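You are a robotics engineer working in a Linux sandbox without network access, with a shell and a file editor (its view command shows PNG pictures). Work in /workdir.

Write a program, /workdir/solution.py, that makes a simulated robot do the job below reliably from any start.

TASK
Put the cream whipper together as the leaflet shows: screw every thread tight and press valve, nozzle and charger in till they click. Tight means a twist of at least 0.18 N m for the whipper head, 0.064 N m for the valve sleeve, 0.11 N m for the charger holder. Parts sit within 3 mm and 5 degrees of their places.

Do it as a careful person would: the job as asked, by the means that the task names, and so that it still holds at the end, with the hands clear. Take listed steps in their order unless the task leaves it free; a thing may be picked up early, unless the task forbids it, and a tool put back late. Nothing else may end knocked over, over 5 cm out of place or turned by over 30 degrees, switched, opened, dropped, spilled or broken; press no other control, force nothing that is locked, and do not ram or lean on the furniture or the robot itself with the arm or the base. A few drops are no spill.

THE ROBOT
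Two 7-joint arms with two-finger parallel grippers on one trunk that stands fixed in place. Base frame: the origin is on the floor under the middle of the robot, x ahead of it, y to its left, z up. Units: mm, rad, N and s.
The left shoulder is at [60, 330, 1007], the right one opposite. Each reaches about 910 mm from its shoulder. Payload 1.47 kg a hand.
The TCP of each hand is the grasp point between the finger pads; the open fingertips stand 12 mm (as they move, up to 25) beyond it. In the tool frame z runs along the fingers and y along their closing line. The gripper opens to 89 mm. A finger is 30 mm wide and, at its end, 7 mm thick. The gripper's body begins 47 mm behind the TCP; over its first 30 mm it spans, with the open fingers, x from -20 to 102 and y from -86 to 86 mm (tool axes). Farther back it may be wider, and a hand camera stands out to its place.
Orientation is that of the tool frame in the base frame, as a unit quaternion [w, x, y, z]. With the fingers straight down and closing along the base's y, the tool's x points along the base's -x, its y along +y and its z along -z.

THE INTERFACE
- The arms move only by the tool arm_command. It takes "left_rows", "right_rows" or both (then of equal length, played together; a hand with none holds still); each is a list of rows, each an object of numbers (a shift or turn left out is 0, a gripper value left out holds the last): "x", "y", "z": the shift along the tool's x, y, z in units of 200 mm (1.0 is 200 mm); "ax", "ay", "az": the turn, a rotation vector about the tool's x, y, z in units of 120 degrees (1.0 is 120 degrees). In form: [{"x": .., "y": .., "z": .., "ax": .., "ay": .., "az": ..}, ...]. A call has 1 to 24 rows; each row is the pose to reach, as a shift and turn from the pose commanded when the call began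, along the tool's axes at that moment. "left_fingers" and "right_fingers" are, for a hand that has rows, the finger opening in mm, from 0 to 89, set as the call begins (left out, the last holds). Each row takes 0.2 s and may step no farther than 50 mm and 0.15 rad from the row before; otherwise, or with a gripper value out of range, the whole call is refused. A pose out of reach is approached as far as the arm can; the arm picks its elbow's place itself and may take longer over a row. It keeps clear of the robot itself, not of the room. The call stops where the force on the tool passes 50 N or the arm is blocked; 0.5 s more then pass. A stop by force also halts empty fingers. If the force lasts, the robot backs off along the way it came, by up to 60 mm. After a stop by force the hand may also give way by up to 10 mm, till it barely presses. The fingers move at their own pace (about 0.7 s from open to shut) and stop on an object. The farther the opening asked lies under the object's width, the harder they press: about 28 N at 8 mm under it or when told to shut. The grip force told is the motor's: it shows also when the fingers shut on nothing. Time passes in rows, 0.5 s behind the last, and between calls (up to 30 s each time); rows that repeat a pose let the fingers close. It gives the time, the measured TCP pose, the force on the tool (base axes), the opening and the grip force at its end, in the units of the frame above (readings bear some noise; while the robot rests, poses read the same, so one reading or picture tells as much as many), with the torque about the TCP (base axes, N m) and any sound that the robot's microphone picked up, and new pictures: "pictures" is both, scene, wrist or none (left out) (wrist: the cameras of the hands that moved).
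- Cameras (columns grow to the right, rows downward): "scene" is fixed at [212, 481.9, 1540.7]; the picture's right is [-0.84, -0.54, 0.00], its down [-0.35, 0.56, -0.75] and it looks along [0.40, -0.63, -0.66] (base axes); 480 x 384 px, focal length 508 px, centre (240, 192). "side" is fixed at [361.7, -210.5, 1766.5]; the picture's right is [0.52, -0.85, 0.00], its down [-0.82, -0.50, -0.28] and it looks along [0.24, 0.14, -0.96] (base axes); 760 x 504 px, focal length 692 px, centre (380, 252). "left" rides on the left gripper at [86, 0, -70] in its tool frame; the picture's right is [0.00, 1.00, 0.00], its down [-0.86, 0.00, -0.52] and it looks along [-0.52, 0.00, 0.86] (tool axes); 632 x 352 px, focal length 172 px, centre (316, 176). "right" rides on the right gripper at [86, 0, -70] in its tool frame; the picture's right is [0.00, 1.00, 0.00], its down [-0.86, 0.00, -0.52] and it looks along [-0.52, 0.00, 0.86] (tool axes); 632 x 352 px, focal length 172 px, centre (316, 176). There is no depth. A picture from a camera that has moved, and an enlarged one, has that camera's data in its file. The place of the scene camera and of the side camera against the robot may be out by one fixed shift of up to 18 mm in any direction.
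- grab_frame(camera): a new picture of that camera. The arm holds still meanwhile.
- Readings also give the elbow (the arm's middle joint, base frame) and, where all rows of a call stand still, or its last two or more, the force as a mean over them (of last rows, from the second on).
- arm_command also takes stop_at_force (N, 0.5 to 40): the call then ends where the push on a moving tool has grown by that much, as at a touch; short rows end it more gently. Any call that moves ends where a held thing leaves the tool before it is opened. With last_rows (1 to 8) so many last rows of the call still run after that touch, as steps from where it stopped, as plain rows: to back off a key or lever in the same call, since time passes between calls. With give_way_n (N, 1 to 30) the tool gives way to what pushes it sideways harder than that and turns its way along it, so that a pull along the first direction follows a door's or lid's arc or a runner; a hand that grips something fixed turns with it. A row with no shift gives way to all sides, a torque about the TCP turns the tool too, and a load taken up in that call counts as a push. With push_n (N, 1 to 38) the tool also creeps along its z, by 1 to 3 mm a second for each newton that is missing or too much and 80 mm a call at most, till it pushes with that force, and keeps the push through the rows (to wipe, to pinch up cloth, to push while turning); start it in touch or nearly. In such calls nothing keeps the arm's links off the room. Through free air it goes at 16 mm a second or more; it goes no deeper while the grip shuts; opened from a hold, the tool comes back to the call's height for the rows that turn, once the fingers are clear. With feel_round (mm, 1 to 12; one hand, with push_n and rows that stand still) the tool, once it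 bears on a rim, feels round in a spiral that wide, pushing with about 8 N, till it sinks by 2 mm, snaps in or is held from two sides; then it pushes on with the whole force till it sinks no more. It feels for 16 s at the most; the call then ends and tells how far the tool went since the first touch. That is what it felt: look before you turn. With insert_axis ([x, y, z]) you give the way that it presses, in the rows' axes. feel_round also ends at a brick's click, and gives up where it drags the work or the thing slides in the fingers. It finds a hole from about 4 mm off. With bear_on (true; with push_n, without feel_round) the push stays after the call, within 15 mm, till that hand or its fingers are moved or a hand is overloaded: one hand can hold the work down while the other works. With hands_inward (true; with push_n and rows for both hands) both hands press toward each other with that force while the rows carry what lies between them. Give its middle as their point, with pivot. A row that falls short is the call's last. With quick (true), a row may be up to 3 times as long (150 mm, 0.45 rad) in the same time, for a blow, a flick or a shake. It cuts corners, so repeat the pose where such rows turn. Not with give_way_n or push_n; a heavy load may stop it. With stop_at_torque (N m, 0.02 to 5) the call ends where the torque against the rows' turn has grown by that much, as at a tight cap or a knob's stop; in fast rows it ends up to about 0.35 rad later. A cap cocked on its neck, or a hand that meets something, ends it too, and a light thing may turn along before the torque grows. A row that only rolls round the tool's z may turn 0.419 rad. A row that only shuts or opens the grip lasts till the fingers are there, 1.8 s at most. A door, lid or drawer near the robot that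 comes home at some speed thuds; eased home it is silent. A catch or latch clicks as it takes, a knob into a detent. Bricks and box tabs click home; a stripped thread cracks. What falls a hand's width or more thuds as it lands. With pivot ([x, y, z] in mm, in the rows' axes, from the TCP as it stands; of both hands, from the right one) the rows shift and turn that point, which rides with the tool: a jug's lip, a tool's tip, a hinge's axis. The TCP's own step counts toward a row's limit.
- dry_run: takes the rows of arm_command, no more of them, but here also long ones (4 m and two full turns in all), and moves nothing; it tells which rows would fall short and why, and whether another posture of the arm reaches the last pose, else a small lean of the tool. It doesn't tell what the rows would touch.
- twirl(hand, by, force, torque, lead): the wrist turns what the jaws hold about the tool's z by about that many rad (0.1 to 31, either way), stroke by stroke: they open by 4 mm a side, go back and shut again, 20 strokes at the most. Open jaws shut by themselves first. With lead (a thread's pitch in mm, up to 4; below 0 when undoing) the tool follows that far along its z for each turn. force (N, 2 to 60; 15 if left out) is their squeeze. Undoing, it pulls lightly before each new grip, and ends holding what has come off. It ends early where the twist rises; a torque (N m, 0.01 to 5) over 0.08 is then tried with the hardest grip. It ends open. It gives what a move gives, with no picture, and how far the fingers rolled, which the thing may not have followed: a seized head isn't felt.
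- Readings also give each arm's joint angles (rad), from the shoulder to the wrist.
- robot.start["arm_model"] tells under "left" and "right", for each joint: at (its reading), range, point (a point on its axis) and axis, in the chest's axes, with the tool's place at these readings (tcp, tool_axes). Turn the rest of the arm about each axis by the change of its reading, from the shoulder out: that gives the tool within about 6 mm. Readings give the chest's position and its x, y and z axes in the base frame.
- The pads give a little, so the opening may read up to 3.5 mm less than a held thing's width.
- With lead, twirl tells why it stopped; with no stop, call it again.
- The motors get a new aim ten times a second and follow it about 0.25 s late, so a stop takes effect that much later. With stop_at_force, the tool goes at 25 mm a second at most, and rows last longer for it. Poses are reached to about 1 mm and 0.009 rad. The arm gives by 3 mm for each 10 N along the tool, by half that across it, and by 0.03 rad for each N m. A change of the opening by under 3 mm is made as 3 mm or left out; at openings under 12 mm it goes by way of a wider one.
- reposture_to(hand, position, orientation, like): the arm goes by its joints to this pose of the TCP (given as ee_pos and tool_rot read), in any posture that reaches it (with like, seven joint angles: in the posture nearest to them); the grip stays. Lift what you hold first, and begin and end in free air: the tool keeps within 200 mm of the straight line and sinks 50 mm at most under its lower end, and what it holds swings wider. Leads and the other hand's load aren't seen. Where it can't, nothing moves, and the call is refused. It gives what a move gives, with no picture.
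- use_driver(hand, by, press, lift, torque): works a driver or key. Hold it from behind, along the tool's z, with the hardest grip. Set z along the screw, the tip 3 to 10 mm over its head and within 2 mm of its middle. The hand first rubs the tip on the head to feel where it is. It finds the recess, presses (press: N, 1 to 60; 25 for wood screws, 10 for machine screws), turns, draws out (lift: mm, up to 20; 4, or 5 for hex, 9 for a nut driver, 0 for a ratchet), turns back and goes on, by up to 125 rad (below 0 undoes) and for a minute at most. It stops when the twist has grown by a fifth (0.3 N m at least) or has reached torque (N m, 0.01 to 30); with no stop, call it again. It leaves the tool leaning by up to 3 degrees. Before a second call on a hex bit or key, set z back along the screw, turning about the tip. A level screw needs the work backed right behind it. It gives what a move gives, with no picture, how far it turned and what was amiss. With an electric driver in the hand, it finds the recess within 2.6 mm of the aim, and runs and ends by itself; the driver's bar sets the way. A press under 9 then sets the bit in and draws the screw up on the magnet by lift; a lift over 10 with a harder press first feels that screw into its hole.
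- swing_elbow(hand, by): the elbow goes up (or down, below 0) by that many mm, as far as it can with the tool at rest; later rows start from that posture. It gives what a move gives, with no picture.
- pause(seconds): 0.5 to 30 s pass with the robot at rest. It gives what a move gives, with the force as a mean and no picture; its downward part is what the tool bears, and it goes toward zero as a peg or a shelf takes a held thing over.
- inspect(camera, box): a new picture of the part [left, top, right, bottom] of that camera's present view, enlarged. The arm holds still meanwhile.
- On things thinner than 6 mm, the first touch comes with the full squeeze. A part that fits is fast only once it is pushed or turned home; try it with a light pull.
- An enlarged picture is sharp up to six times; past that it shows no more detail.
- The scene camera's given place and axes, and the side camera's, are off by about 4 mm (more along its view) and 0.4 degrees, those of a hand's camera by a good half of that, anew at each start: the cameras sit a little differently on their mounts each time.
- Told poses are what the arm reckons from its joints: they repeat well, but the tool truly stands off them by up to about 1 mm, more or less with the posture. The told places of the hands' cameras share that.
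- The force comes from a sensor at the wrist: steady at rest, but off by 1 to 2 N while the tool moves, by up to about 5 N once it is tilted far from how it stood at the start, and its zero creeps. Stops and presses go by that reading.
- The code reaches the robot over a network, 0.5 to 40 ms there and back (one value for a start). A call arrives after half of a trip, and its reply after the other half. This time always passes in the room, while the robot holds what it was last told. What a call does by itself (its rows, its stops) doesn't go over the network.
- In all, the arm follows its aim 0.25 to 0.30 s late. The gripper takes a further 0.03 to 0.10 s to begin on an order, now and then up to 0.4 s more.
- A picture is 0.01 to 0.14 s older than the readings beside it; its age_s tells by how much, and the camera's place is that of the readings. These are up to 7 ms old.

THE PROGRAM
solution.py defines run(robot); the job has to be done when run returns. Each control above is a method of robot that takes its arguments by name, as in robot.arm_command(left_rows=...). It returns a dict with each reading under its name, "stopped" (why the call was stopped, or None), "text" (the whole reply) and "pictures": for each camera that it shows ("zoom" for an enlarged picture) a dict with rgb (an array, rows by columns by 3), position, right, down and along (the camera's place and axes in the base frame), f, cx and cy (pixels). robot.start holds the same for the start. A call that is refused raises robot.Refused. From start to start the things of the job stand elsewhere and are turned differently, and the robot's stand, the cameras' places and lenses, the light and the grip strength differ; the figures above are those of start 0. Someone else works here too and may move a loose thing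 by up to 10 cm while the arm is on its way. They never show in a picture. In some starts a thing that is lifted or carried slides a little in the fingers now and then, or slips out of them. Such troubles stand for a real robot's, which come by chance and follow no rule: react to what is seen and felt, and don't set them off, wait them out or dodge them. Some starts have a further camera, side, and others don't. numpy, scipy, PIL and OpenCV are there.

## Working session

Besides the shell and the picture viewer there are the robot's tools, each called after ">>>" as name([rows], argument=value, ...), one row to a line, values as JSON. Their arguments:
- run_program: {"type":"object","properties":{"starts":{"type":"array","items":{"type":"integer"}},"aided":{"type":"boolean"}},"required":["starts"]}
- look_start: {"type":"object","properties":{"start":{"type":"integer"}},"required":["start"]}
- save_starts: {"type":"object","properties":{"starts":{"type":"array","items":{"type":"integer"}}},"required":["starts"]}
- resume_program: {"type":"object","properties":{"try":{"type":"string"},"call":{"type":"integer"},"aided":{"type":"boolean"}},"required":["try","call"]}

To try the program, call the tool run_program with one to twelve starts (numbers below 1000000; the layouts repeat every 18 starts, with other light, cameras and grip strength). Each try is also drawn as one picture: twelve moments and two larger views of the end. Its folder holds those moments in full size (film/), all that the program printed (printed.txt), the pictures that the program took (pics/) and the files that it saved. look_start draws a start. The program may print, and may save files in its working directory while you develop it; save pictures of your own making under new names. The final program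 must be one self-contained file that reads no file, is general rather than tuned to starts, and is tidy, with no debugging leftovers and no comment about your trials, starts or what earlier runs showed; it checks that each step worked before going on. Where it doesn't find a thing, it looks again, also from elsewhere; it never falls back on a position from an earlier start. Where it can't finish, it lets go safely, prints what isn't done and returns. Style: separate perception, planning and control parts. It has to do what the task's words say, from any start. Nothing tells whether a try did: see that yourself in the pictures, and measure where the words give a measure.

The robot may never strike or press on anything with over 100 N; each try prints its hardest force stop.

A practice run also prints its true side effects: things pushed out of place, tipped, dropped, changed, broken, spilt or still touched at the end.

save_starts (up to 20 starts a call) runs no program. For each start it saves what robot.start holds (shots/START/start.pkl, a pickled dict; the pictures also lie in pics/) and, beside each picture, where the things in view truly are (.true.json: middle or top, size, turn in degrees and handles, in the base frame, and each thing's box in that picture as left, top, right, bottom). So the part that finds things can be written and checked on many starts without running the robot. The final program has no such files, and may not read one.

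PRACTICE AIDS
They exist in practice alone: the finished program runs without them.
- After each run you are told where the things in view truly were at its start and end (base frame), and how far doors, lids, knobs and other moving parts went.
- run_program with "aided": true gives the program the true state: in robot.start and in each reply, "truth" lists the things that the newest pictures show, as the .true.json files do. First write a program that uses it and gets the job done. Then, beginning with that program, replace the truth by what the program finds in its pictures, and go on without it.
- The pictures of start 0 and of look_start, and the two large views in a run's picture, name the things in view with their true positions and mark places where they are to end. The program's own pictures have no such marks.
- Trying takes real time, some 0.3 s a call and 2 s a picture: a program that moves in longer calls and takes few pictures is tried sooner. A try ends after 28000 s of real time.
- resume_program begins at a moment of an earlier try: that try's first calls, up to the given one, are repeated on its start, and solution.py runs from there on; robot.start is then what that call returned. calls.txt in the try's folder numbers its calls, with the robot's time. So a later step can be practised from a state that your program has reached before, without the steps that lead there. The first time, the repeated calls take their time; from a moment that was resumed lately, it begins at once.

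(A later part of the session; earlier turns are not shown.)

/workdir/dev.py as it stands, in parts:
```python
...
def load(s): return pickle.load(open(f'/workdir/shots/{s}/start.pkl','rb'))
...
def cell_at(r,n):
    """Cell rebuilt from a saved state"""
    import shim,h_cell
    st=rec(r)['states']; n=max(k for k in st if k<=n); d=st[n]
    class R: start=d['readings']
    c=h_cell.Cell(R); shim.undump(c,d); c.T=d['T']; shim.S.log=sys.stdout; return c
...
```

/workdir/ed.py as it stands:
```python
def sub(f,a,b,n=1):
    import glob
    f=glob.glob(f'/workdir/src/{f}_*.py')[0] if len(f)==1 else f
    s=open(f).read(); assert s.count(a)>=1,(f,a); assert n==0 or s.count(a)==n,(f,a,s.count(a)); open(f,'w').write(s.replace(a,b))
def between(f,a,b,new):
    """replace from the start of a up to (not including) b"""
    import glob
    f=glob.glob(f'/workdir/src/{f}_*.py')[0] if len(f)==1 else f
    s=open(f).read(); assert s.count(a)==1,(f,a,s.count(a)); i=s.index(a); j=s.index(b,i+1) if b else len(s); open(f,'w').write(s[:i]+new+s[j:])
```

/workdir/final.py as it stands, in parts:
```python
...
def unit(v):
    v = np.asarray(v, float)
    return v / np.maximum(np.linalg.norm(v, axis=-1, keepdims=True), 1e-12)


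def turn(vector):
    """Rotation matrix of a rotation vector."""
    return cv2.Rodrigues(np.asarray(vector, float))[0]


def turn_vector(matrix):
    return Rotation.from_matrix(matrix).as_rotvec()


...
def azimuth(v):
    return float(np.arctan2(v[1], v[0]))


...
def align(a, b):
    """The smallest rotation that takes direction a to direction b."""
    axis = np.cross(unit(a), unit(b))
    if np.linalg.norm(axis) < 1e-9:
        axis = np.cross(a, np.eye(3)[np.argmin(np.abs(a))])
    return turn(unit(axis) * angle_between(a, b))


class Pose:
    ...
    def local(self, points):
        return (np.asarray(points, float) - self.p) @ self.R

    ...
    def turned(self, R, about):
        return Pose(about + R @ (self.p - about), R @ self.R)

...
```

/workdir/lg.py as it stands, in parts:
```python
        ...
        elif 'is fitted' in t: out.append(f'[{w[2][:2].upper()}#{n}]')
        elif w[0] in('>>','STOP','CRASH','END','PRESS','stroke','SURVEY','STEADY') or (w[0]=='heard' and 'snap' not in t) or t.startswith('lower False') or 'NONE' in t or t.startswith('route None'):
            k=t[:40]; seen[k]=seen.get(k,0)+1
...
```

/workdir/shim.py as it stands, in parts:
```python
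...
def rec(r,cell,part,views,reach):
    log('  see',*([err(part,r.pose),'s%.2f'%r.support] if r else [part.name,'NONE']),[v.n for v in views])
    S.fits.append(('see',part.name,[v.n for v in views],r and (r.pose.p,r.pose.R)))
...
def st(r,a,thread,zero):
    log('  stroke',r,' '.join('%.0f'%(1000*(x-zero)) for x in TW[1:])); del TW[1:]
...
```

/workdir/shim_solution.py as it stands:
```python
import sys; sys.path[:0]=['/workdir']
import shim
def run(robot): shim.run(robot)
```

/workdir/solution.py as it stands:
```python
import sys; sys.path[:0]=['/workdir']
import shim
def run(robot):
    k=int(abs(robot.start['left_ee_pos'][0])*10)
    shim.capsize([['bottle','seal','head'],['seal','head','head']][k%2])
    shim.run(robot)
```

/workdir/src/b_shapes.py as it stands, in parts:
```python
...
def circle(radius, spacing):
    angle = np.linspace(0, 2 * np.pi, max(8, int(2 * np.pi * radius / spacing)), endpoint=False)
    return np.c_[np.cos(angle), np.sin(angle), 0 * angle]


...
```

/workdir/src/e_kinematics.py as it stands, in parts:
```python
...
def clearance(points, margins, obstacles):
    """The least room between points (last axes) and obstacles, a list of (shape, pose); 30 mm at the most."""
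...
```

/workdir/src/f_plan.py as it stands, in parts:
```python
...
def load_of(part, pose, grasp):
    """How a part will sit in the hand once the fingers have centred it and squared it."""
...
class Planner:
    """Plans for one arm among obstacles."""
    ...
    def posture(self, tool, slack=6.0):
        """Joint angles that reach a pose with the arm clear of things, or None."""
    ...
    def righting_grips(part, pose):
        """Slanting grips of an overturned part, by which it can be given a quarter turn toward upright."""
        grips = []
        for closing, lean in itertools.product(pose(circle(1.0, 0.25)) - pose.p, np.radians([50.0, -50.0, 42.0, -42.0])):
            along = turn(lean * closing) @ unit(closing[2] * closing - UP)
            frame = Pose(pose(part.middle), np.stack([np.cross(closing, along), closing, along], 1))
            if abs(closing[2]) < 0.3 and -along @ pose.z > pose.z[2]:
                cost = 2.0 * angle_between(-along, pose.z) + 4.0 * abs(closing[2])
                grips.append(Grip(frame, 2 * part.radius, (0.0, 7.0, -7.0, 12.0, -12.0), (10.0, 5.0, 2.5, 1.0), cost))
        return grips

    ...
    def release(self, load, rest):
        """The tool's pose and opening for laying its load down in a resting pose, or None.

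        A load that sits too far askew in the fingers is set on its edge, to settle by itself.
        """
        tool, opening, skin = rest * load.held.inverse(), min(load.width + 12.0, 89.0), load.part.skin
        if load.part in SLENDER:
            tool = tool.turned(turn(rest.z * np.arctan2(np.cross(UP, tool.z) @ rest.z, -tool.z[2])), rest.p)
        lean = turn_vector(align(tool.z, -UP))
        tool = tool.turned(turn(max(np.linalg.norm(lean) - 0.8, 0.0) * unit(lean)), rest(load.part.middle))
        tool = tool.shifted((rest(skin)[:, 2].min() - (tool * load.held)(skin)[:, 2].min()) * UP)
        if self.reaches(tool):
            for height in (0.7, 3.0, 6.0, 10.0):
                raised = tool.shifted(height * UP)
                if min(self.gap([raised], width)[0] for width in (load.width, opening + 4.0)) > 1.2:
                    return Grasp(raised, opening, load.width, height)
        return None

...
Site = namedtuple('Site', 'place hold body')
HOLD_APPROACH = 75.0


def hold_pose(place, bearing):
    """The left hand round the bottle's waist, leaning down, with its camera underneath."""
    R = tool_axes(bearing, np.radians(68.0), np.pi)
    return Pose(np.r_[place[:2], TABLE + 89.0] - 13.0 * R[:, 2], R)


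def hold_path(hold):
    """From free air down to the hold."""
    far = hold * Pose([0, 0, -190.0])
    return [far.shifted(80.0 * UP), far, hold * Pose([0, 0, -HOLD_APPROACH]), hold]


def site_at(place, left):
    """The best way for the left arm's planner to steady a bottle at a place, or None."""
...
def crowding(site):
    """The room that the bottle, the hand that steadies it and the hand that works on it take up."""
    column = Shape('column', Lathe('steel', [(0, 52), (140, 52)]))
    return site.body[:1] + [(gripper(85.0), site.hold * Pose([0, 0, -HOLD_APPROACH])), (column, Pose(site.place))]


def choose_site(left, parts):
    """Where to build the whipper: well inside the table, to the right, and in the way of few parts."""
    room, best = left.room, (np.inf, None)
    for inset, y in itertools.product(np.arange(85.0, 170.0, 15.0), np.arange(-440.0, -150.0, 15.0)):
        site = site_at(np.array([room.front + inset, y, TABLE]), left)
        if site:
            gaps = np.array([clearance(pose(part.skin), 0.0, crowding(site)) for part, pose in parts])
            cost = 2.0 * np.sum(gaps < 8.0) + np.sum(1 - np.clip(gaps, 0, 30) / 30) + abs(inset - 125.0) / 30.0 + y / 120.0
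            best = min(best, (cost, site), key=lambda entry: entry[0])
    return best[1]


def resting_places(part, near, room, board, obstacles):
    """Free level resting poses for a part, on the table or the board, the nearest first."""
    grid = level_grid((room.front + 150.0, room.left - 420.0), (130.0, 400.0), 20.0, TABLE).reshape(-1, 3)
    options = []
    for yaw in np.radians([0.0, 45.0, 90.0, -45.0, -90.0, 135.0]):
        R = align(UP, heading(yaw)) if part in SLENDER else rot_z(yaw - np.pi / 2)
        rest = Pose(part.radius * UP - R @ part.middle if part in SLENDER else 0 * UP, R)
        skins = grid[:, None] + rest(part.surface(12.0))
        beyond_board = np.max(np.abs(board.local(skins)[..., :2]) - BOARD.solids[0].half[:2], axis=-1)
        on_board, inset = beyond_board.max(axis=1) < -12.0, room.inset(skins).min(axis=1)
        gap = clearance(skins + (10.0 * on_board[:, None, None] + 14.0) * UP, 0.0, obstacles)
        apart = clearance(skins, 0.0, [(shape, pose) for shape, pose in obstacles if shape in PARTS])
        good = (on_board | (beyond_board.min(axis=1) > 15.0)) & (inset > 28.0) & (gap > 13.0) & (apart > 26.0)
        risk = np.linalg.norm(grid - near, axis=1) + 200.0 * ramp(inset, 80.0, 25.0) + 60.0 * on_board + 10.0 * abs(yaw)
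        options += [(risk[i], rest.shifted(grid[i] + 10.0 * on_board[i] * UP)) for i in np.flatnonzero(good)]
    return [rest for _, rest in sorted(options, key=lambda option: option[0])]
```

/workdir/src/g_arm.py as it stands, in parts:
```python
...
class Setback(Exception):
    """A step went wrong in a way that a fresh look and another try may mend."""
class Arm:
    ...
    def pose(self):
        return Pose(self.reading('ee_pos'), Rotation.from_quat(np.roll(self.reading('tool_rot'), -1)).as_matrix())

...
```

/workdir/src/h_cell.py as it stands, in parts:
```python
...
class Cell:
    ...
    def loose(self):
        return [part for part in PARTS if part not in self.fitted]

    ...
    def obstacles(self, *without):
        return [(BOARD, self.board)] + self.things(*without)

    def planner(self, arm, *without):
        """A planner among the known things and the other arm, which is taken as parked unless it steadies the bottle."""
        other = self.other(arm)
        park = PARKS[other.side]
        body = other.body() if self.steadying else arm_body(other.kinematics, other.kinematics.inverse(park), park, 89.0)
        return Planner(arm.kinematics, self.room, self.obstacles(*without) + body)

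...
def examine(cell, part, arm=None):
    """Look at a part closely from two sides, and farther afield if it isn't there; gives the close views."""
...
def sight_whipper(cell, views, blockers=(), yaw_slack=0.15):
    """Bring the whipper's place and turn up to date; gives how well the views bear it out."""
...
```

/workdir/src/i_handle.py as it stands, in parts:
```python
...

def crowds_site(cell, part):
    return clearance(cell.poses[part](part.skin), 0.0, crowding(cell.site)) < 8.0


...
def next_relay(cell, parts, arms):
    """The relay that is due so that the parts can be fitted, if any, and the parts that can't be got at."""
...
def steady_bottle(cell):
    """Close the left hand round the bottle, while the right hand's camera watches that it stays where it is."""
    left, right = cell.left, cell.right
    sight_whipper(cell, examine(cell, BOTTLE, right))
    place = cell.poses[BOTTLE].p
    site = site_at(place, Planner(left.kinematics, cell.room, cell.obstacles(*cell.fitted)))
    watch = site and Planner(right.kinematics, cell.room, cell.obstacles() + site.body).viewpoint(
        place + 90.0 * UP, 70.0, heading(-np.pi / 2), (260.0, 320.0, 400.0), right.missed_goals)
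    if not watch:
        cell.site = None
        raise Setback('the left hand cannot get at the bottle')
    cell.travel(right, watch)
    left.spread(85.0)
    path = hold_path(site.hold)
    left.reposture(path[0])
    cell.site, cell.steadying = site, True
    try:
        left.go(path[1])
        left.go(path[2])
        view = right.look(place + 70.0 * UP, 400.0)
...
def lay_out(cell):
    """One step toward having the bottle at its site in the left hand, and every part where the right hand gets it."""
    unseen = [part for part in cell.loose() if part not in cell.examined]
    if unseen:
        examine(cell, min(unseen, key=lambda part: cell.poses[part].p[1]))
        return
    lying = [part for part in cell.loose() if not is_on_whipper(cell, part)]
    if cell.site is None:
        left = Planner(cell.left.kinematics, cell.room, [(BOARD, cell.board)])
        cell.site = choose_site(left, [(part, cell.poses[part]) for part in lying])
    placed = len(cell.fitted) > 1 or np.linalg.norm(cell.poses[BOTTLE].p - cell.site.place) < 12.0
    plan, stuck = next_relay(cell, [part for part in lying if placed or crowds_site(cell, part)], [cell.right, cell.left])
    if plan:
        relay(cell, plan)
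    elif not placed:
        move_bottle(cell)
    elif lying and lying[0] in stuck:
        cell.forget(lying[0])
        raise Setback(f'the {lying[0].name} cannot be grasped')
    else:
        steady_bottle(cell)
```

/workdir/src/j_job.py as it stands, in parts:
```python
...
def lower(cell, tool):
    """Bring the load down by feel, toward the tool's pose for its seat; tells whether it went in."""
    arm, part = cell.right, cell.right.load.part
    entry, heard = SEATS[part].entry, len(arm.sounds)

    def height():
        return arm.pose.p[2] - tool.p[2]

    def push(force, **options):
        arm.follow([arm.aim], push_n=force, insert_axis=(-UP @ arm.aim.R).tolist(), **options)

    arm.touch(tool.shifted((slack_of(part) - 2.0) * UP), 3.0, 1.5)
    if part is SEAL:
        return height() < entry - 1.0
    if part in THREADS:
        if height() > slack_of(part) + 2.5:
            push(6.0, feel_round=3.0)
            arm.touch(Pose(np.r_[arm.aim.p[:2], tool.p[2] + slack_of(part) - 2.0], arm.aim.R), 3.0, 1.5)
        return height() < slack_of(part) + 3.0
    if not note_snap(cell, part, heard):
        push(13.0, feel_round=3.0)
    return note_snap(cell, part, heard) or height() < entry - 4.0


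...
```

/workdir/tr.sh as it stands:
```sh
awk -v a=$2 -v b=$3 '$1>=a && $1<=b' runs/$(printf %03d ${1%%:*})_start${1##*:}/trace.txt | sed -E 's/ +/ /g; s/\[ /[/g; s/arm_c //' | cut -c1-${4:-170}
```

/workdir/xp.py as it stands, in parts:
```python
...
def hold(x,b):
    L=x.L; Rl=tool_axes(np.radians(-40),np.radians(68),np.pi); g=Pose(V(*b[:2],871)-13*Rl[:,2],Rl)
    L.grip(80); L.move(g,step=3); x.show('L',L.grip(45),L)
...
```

```bash
cd /workdir && sed -i "s/elif w\[0\] in('>>',/elif w[0] in('CAPSIZE','no','>>',/" lg.py && python lg.py 43 | sed -E "s/\['[^]]*\]//g; s/stopped in row [0-9]+ //g" | cut -c1-2600
```

```text
== 043_start40
bot0.0 > <#84 CAPSIZE bottle> bot1.9 > <#124 CAPSIZE seal> <#131 no capsize place> <#131 !x.> > <#141 CAPSIZE head> <#160 heard thud, thud, thud in > heaL4.5 > heaL4.9 > hea4.7 > heaL5.0 > <#287 see head NONE [284, 287]> heaL4.8 > hea4.6 > <#351 see head NONE [349, 351]> hea6.1 > hea4.7 > <#403 see head NONE [401, 403]> hea1.8 > noz0.3 > <#463 see holder NONE [460, 463]> <#468 see holder NONE [465, 468]> <#468 !the holder is not where it was.> <#468 SURVEY> <#538 see holder NONE [534, 536, 538]> <#544 see holder NONE [540, 542, 544]> <#544 !the holder is not where it was.> <#544 SURVEY> <#608 !not found: holder.> <#678 see holder NONE [674, 676, 678]> <#684 see holder NONE [680, 682, 684]> <#749 !not found: holder.> <#819 see holder NONE [815, 817, 819]> <#825 see holder NONE [821, 823, 825]> <#1023 see holder NONE [1019, 1021, 1023]> <#1029 see holder NONE [1025, 1027, 1029]> <#1227 see holder NONE [1223, 1225, 1227]> <#1233 see holder NONE [1229, 1231, 1233]> <#1489 END real 1346s cpu 457s>
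== 043_start41
bot0.0 > <#83 CAPSIZE bottle> <#103 CAPSIZE seal> <#119 CAPSIZE head> <#142 see head NONE [140, 142]> sea6.3 > heaL3.7 > valL0.0 > noz1.5 > holL0.0 > <#309 !the left hand did not close on the bottle.> bot1.9 > val0.2 > noz0.4 > <#366 STEADY> sea1.4 <#395 lower False off [ 0.4 -0.3 6.4]> <#401 lower False off [ 0.4 -0.4 6.3]> <#402 STOP (right hand): the held thing left the tool > <#402 !(right hand): the held thing left the tool.> [SE#407] hea0.2 T323 [HE#512] val0.0 [VA#538] sle0.3 T143 [SL#616] noz0.1 [NO#642] cha0.3 [CH#670] hol0.1 T213 [HO#781] <#788 >> The whipper is together.> <#788 END real 1373s cpu 195s>
== 043_start42
bot0.0 > <#80 CAPSIZE bottle> <#97 CAPSIZE seal> <#113 CAPSIZE head> <#128 see seal NONE [126, 128]> seaL6.2 <#162 STOP (left hand): the held thing left the tool > > hea4.6 > heaL4.9 > heaL4.6 > heaL4.6 > heaL4.9 > hea2.9 > valL2.0 > sle0.1 <#381 !the sleeve has moved.> nozL0.0 > chaL0.1 > cha0.1 > holL0.1 > hol0.1 > <#512 see bottle NONE [510, 512]> <#535 !the bottle has moved.> cha0.0 > bot1.9 > hea0.0 > <#590 STEADY> sea0.5 <#617 lower False off [ 0.5 -0.2 6.4]> <#618 STOP (right hand): the held thing left the tool > <#618 !(right hand): the held thing left the tool.> [SE#625] hea1.4 T380 [HE#716] val0.1 <#741 PRESS square> <#752 PRESS square> [VA#763] <#767 see sleeve NONE [765, 767]> sle0.4 T200 [SL#851] <#852 !the hand fell short of its goal.> noz0.5 [NO#880] cha0.2 [CH#908] hol0.1 T213 [HO#1008] <#1016 >> The whipper is together.> <#1016 END real 1624s cpu 265s>
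== 043_start43
bot0.0 > <#82 no capsize grasp> <#86 CAPSIZE head> <#107 no capsize grasp> hea1.8 > valL2.5 > sle0.1 > noz2.3 > chaL1.3 <#212 !the fingers met something on their way to the charger.> chaL1.8 <#223 !the fingers met something on their way to the charger.> chaL1.9 > holL2.3 > hol0.1 > <#304 !the left hand cannot get at the bottle.> <#304 STEADY> <#309 !the left hand cannot get at the bottle.> <#309 STEADY> <#319 END real 346s cpu 87s>
```

```bash
cd /workdir && python lg.py 43 40 141 420 | grep -E "see head|PICK|PUT|heard|holds|CAPS" | sed -E 's/ +/ /g' | cut -c1-120; ./tr.sh 43:40 156 162 150
```

```text
141 see head at [ 478.7 -123.3 808.2] tilt11 az-8 ERR[-0.3 -0.3 1.2] t12 dyaw0 s1.04 [138, 141]
141 CAPSIZE head
160 heard thud, thud, thud in ['travel', 'examine', 'lay_out']
161 see head at [ 525.4 -215.7 800. ] tilt180 az-109 ERR[-0.6 -0.7 0. ] t180 dyaw-4 s0.84 [159, 161]
165 see head at [ 525.8 -216.4 800. ] tilt180 az6 ERR[-0.2 -1.4 0. ] t180 dyaw2 s0.78 [163, 165]
178 see head at [ 525. -215. 801.9] tilt175 az-162 ERR[-1. -0. 1.9] t180 dyaw1 s0.69 [176, 178]
178 PICK left head cost4.5 open69 lean50
185 holds w56.8 f27.7
185 PUT [ 548. -182.5 794. ]
197 see head at [ 526.5 -232.1 800. ] tilt180 az-93 ERR[-10.5 12.9 0. ] t180 dyaw-140 s0.78 [194, 197]
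201 see head at [ 524.6 -237.6 800. ] tilt180 az13 ERR[-12.4 7.4 -0. ] t180 dyaw-103 s0.78 [199, 201]
209 see head at [ 537.5 -243.3 803.6] tilt172 az-142 ERR[0.5 1.7 3.6] t180 dyaw-3 s0.66 [207, 209]
209 PICK left head cost4.9 open69 lean50
219 holds w56.3 f26.9
219 PUT [ 628. -262.5 794. ]
233 see head at [ 660. -302.5 801.1] tilt169 az-99 ERR[ 1. -1.5 1.1] t180 dyaw-16 s0.59 [230, 233]
237 see head at [ 658.7 -301.9 800. ] tilt180 az-52 ERR[-0.3 -0.9 0. ] t180 dyaw1 s0.80 [235, 237]
241 see head at [ 658.4 -301.5 800. ] tilt180 az-46 ERR[-0.6 -0.5 0. ] t180 dyaw1 s0.79 [239, 241]
241 PICK right head cost4.7 open69 lean50
247 holds w56.3 f28.0
247 PUT [ 628. -282.5 794. ]
255 see head at [ 627.6 -225. 800. ] tilt180 az-133 ERR[-3.4 1. -0. ] t180 dyaw19 s0.73 [253, 255]
259 see head at [ 631.1 -226.4 800. ] tilt180 az-12 ERR[ 0.1 -0.4 0. ] t180 dyaw-4 s0.78 [257, 259]
266 see head at [ 628.9 -225.2 800.4] tilt172 az-146 ERR[-2.1 0.8 0.4] t180 dyaw-1 s0.70 [264, 266]
266 PICK left head cost5.0 open69 lean50
274 holds w56.8 f27.7
274 PUT [ 528. -162.5 794. ]
287 see head NONE [284, 287]
292 see head at [ 574.2 -171.3 800. ] tilt180 az12 ERR[ 1.2 -2.3 0. ] t180 dyaw5 s0.75 [289, 292]
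297 see head at [ 573.2 -170.3 800. ] tilt180 az-5 ERR[ 0.2 -1.3 0. ] t180 dyaw3 s0.77 [294, 297]
304 see head at [ 573.3 -168.9 801.3] tilt176 az-103 ERR[0.3 0.1 1.3] t180 dyaw1 s0.77 [302, 304]
304 PICK left head cost4.8 open69 lean50
313 holds w56.0 f26.0
313 PUT [ 648. -282.5 794. ]
325 see head at [ 658.8 -339.3 802.7] tilt170 az-87 ERR[-4.2 -2.3 2.7] t180 dyaw-27 s0.79 [323, 325]
329 see head at [ 664. -337.6 800. ] tilt180 az5 ERR[ 1. -0.6 0. ] t180 dyaw6 s0.79 [327, 329]
333 see head at [ 662.9 -337.9 800. ] tilt180 az2 ERR[-0.1 -0.9 0. ] t180 dyaw-1 s0.75 [331, 333]
333 PICK right head cost4.6 open69 lean50
343 holds w56.8 f28.1
343 PUT [ 648. -322.5 794. ]
351 see head NONE [349, 351]
355 see head at [ 608. -351.8 806. ] tilt158 az-10 ERR[-1. -2.8 0. ] t149 dyaw-8 s0.72 [353, 355]
359 see head at [ 609.1 -350.9 805.9] tilt149 az-18 ERR[ 0.1 -1.9 -0.1] t149 dyaw-4 s0.74 [357, 359]
363 see head at [ 609.1 -350.8 805.9] tilt149 az-18 ERR[ 0.1 -1.8 -0.1] t149 dyaw-3 s0.74 [361, 363]
363 PICK right head cost6.1 open69 lean44
369 holds w56.8 f27.3
369 PUT [ 628. -342.5 794. ]
377 see head at [ 609. -420.9 803.5] tilt169 az-100 ERR[-2. -1.9 3.5] t180 dyaw-3 s0.66 [375, 377]
381 see head at [ 610.5 -420.1 801.2] tilt176 az-93 ERR[-0.5 -1.1 1.2] t180 dyaw0 s0.78 [379, 381]
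385 see head at [ 610.6 -420. 800. ] tilt180 az13 ERR[-0.4 -1. 0. ] t180 dyaw0 s0.75 [383, 385]
385 PICK right head cost4.7 open69 lean50
393 holds w56.3 f28.0
393 PUT [ 628. -442.5 794. ]
403 see head NONE [401, 403]
408 see head at [ 686.9 -457.6 810.5] tilt90 az66 ERR[5.9 8.4 7.5] t93 dyaw0 s0.63 [405, 408]
412 see head at [ 680.7 -467. 804. ] tilt90 az-110 ERR[-0.3 -1. 1. ] t93 dyaw4 s0.83 [410, 412]
417 see head at [ 680.6 -467.2 804. ] tilt90 az-110 ERR[-0.4 -1.2 1. ] t93 dyaw4 s0.83 [414, 417]
417 PICK right head cost1.8 open69 lean50
156 227.9 r travel<examine<lay_out p[518.2 -103.7 866.8] b15 l17 dq0.21 F[0.2 0. 4.3] Tz-0.010 w70.5/0.9 
158 229.7 r travel<examine<lay_out p[432.9 -95.6 870.2] b19 l17 dq0.27 F[0.8 0.2 0.4] Tz0.000 w69.6/0.0 
160 232.2 r travel<examine<lay_out p[486. -221.3 894.1] b-33 l0 dq0.12 F[0.6 0.4 0.6] Tz0.010 w69.6/0.0 thud, thud, thud 
162 239.1 r travel<examine<lay_out p[464.5 -262.4 905.4] b-37 l0 dq0.08 F[0.5 0.3 0.4] Tz-0.010 w69.6/0.0 
```

```bash
cd /workdir && python lg.py 43 43 200 226 | cut -c1-130;  ./tr.sh 43:43 209 212 150; python lg.py 42 37 160 185 | cut -c1-130; ./tr.sh 42:37 171 174 150; python - <<'E'
from dev import *
from j_job import *
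import shim,sys
c=cell_at('043_start43',304); W=lambda *a:sys.stdout.write(' '.join(map(str,a))+'\n')
place=c.poses[BOTTLE].p; W(place,c.site and c.site.place,c.room.front)
L=Planner(c.left.kinematics,c.room,c.obstacles(*c.fitted)); s=site_at(place,L); W(s and s.hold.p)
radial=azimuth(place-c.left.kinematics.shoulder)
for t in (12,18,-12,24,-18):
    path=hold_path(hold_pose(place,radial+np.radians(t))); W(t,[q is not None and round(q[5],2) for q in (L.posture(p,8.) for p in path)],L.gap(path,85.))
s0=site_at(c.site.place,L) if c.site else None; W(s0 and s0.hold.p)
for p,q in c.poses.items(): W(p.name,q(p.middle))
E
```

```text
== 043_start43
200  see nozzle at [526.9 -20.4 788.6] tilt99 az91 ERR[-0.1 -0.4 0.6] t99 s0.94 [198, 200]
207  see charger at [545.1 266.8 799. ] tilt90 az-16 ERR[-0.9 -1.2 -0. ] t90 s0.99 [205, 207]
207 PICK left charger cost1.3 open31 lean7
210  confirm charger at [545.3 267.1 799. ] tilt90 az-15 ERR[-0.7 -0.9 -0. ] t90
212 >> Setback: the fingers met something on their way to the charger.
217  see charger at [545.2 266.8 799. ] tilt90 az-16 ERR[-0.8 -0.2 -0. ] t90 s0.99 [215, 217]
217 PICK left charger cost1.8 open31 lean0
221  confirm charger at [545.6 266.9 799. ] tilt90 az-15 ERR[-0.4 -0.1 -0. ] t90
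223 >> Setback: the fingers met something on their way to the charger.
209 321.7 l travel<pick<relay p[554.1 265. 863.2] b-16 l8 dq0.04 F[-0.1 -0.1 0.5] Tz0.000 w30.3/0.1 
211 322.6 l go<pick<relay p[555.6 264. 855.4] b-15 l8 dq0.04 F[0. 0.3 0.5] Tz-0.010 w30.3/0.0 
212 325.6 l touch<pick<relay p[558.9 262.8 825.6] b-15 l8 dq0.04 F[-0.2 0. 0.4] Tz-0.010 w30.3/0.0 the force on the tool changed by as much as was ask
== 042_start37
165  see nozzle at [594.9 -16.8 798.9] tilt90 az90 ERR[-1.1 1.2 0.9] t90 s1.01 [163, 165]
169  see charger at [540.9 28.4 789. ] tilt90 az81 ERR[-1.1 1.4 -0. ] t90 s1.08 [167, 169]
169 PICK right charger cost0.7 open26 lean0
172  confirm charger at [541. 27.9 789. ] tilt90 az81 ERR[-1. 0.9 -0. ] t90
174 >> Setback: the fingers met something on their way to the charger.
179  see charger at [540.7 28.4 789. ] tilt90 az80 ERR[-1.3 1.4 -0. ] t90 s1.05 [177, 179]
179 PICK right charger cost0.9 open26 lean0
181  confirm charger at [540.9 28.6 789. ] tilt90 az80 ERR[-1.1 1.6 -0. ] t90
183 >> Setback: the fingers met something on their way to the charger.
171 237.2 r travel<pick<relay p[541.5 31.7 853.3] b81 l0 dq0.20 F[1.2 0. -0.3] Tz0.000 w25.8/0.1 
173 238.1 r go<pick<relay p[542.1 31.7 845.9] b81 l0 dq0.20 F[0.8 0.1 0.1] Tz0.000 w25.8/0.1 
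174 241.2 r touch<pick<relay p[542.5 31.7 815.6] b81 l0 dq0.19 F[0.6 0. 1.1] Tz-0.020 w25.8/0.0 the force on the tool changed by as much as was asked 
[ 576.8 -350.4  779.9] None 446.5
None
12 [np.float64(-0.6), np.float64(-0.74), np.float64(-0.58), False] [30. 30. 30. 15.]
18 [np.float64(-0.68), np.float64(-0.76), np.float64(-0.61), np.float64(0.32)] [30. 30. 30. 15.]
-12 [np.float64(-0.6), np.float64(-0.74), np.float64(-0.58), False] [30. 30. 30. 15.]
24 [np.float64(-0.79), np.float64(-0.82), np.float64(-0.68), np.float64(0.44)] [30. 30. 30. 15.]
-18 [np.float64(-0.68), np.float64(-0.76), np.float64(-0.61), np.float64(0.32)] [30. 30. 30. 15.]
None
seal [621.3  65.8 794.2]
bottle [ 576.8 -350.3  847.4]
head [586.1 -62.7 794. ]
valve [627.6  -1.7 786.8]
sleeve [547.   37.2 791. ]
nozzle [526.9 -20.4 788.6]
charger [ 566.5 -149.8  789. ]
holder [ 643.5 -141.   793.4]
```

```bash
cd /workdir && python - <<'E'
from ed import *
between('f','def choose_site(','def resting_places','''def choose_site(left, parts):
    """Where to build the whipper: well inside the table and the left arm's reach, to the right, in the way of few parts."""
    room, options = left.room, []
    for inset, y in itertools.product(np.arange(85.0, 170.0, 15.0), np.arange(-440.0, -150.0, 15.0)):
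        site = site_at(np.array([room.front + inset, y, TABLE]), left)
        if site:
            gaps = np.array([clearance(pose(part.skin), 0.0, crowding(site)) for part, pose in parts])
            cost = 2.0 * np.sum(gaps < 8.0) + np.sum(1 - np.clip(gaps, 0, 30) / 30) + abs(inset - 125.0) / 30.0 + y / 120.0
            options.append((cost, site))
    return next((site for _, site in sorted(options, key=lambda option: option[0])
                 if all(site_at(site.place + shift, left) for shift in SITE_TOLERANCE * circle(1.0, 1.0))), None)


''')
sub('f',"HOLD_APPROACH = 75.0\n","HOLD_APPROACH = 75.0\nSITE_TOLERANCE = 10.0\n")
sub('f',"np.radians([50.0, -50.0, 42.0, -42.0])","np.radians(np.outer([70, 60, 50, 42], [1, -1]).ravel())")
sub('f',"""        lean = turn_vector(align(tool.z, -UP))
        tool = tool.turned(turn(max(np.linalg.norm(lean) - 0.8, 0.0) * unit(lean)), rest(load.part.middle))
""","""        lean, limit = turn_vector(align(tool.z, -UP)), 1.25 if load.part is HEAD else 0.8
        tool = tool.turned(turn(max(np.linalg.norm(lean) - limit, 0.0) * unit(lean)), rest(load.part.middle))
""")
sub('f',"by which it can be given a quarter turn toward upright","by which it can be turned toward upright")
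sub('i',"""    sight_whipper(cell, examine(cell, BOTTLE, right))
    place = cell.poses[BOTTLE].p
""","""    sight_whipper(cell, examine(cell, BOTTLE, right))
    if not is_placed(cell):
        return
    place = cell.poses[BOTTLE].p
""")
sub('i',"""        cell.site = None
        raise Setback('the left hand cannot get at the bottle')
""","""        cell.examined.clear()
        raise Setback('the left hand cannot get at the bottle')
""")
sub('i',"""    placed = len(cell.fitted) > 1 or np.linalg.norm(cell.poses[BOTTLE].p - cell.site.place) < 12.0
""","""        if cell.site is None:
            raise Setback('there is no place at which to build the whipper')
    placed = is_placed(cell)
""")
sub('i',"def crowds_site(",'''def is_placed(cell):
    """Whether the bottle stands where the whipper is to be built; once begun, it stays where it is."""
    return len(cell.fitted) > 1 or np.linalg.norm(cell.poses[BOTTLE].p - cell.site.place) < SITE_TOLERANCE


def crowds_site(''')
sub('j',"        return height() < entry - 1.0\n","        return height() < entry + 1.5\n")
E
cat > t_site.py <<'E'
from dev import *
from j_job import *
import shim,sys,glob,time
W=lambda *a:sys.stdout.write(' '.join(map(str,a))+'\n')
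for d in sorted(glob.glob('runs/04[13]_start*')):
    r=d.split('/')[-1]; st=rec(r)['states']; n=min(k for k in st if st[k]['site']); c=cell_at(r,n); t=time.time()
    s=choose_site(Planner(c.left.kinematics,c.room,[(BOARD,c.board)]),[(p,c.poses[p]) for p in c.loose()])
    W(r,c.site.place[:2],s and s.place[:2],'%.1f'%(time.time()-t))
c=cell_at('043_start40',237); t=time.time()
plan,_=next_relay(c,[HEAD],[c.right,c.left]); g=plan.grasp; L=load_of(HEAD,c.poses[HEAD],g); rel=c.planner(plan.arm,HEAD).release(L,plan.rest)
W(plan.arm.side,g.tool.local(c.poses[HEAD](HEAD.middle)),g.tool.z,rel.tool.z,(rel.tool*L.held).z,rel.cost,time.time()-t)
E
python t_site.py
```

```text
041_start18 [ 578. -335.] [ 578. -335.] 1.1
041_start19 [ 626. -305.] [ 626. -290.] 1.1
041_start20 [ 528.5 -380. ] [ 528.5 -365. ] 1.0
041_start21 [ 626. -305.] [ 626. -290.] 1.1
041_start22 [ 531.5 -380. ] [ 531.5 -365. ] 1.2
041_start23 [ 528.5 -380. ] [ 528.5 -365. ] 1.1
041_start24 [ 627.5 -305. ] [ 627.5 -290. ] 1.0
041_start25 [ 578. -335.] [ 578. -335.] 1.0
041_start26 [ 626. -305.] [ 626. -290.] 1.0
041_start27 [ 582.5 -335. ] [ 582.5 -320. ] 1.2
041_start31 [ 627.5 -305. ] [ 627.5 -290. ] 1.1
041_start32 [ 627.5 -305. ] [ 627.5 -290. ] 1.0
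043_start40 [ 533. -380.] [ 533. -365.] 1.2
043_start41 [ 528.5 -380. ] [ 528.5 -365. ] 1.1
043_start42 [ 627.5 -305. ] [ 627.5 -290. ] 1.1
043_start43 [ 576.5 -350. ] [ 576.5 -335. ] 1.1
right [ 0.  -0.  11.8] [-0.   0.9 -0.5] [ 0.9 -0.3 -0.3] [ 0.7 -0.3  0.7] 10.0 15.842347145080566
```

```bash
cd /workdir && cp shim_solution.py solution.py
```

```text
(no output)
```

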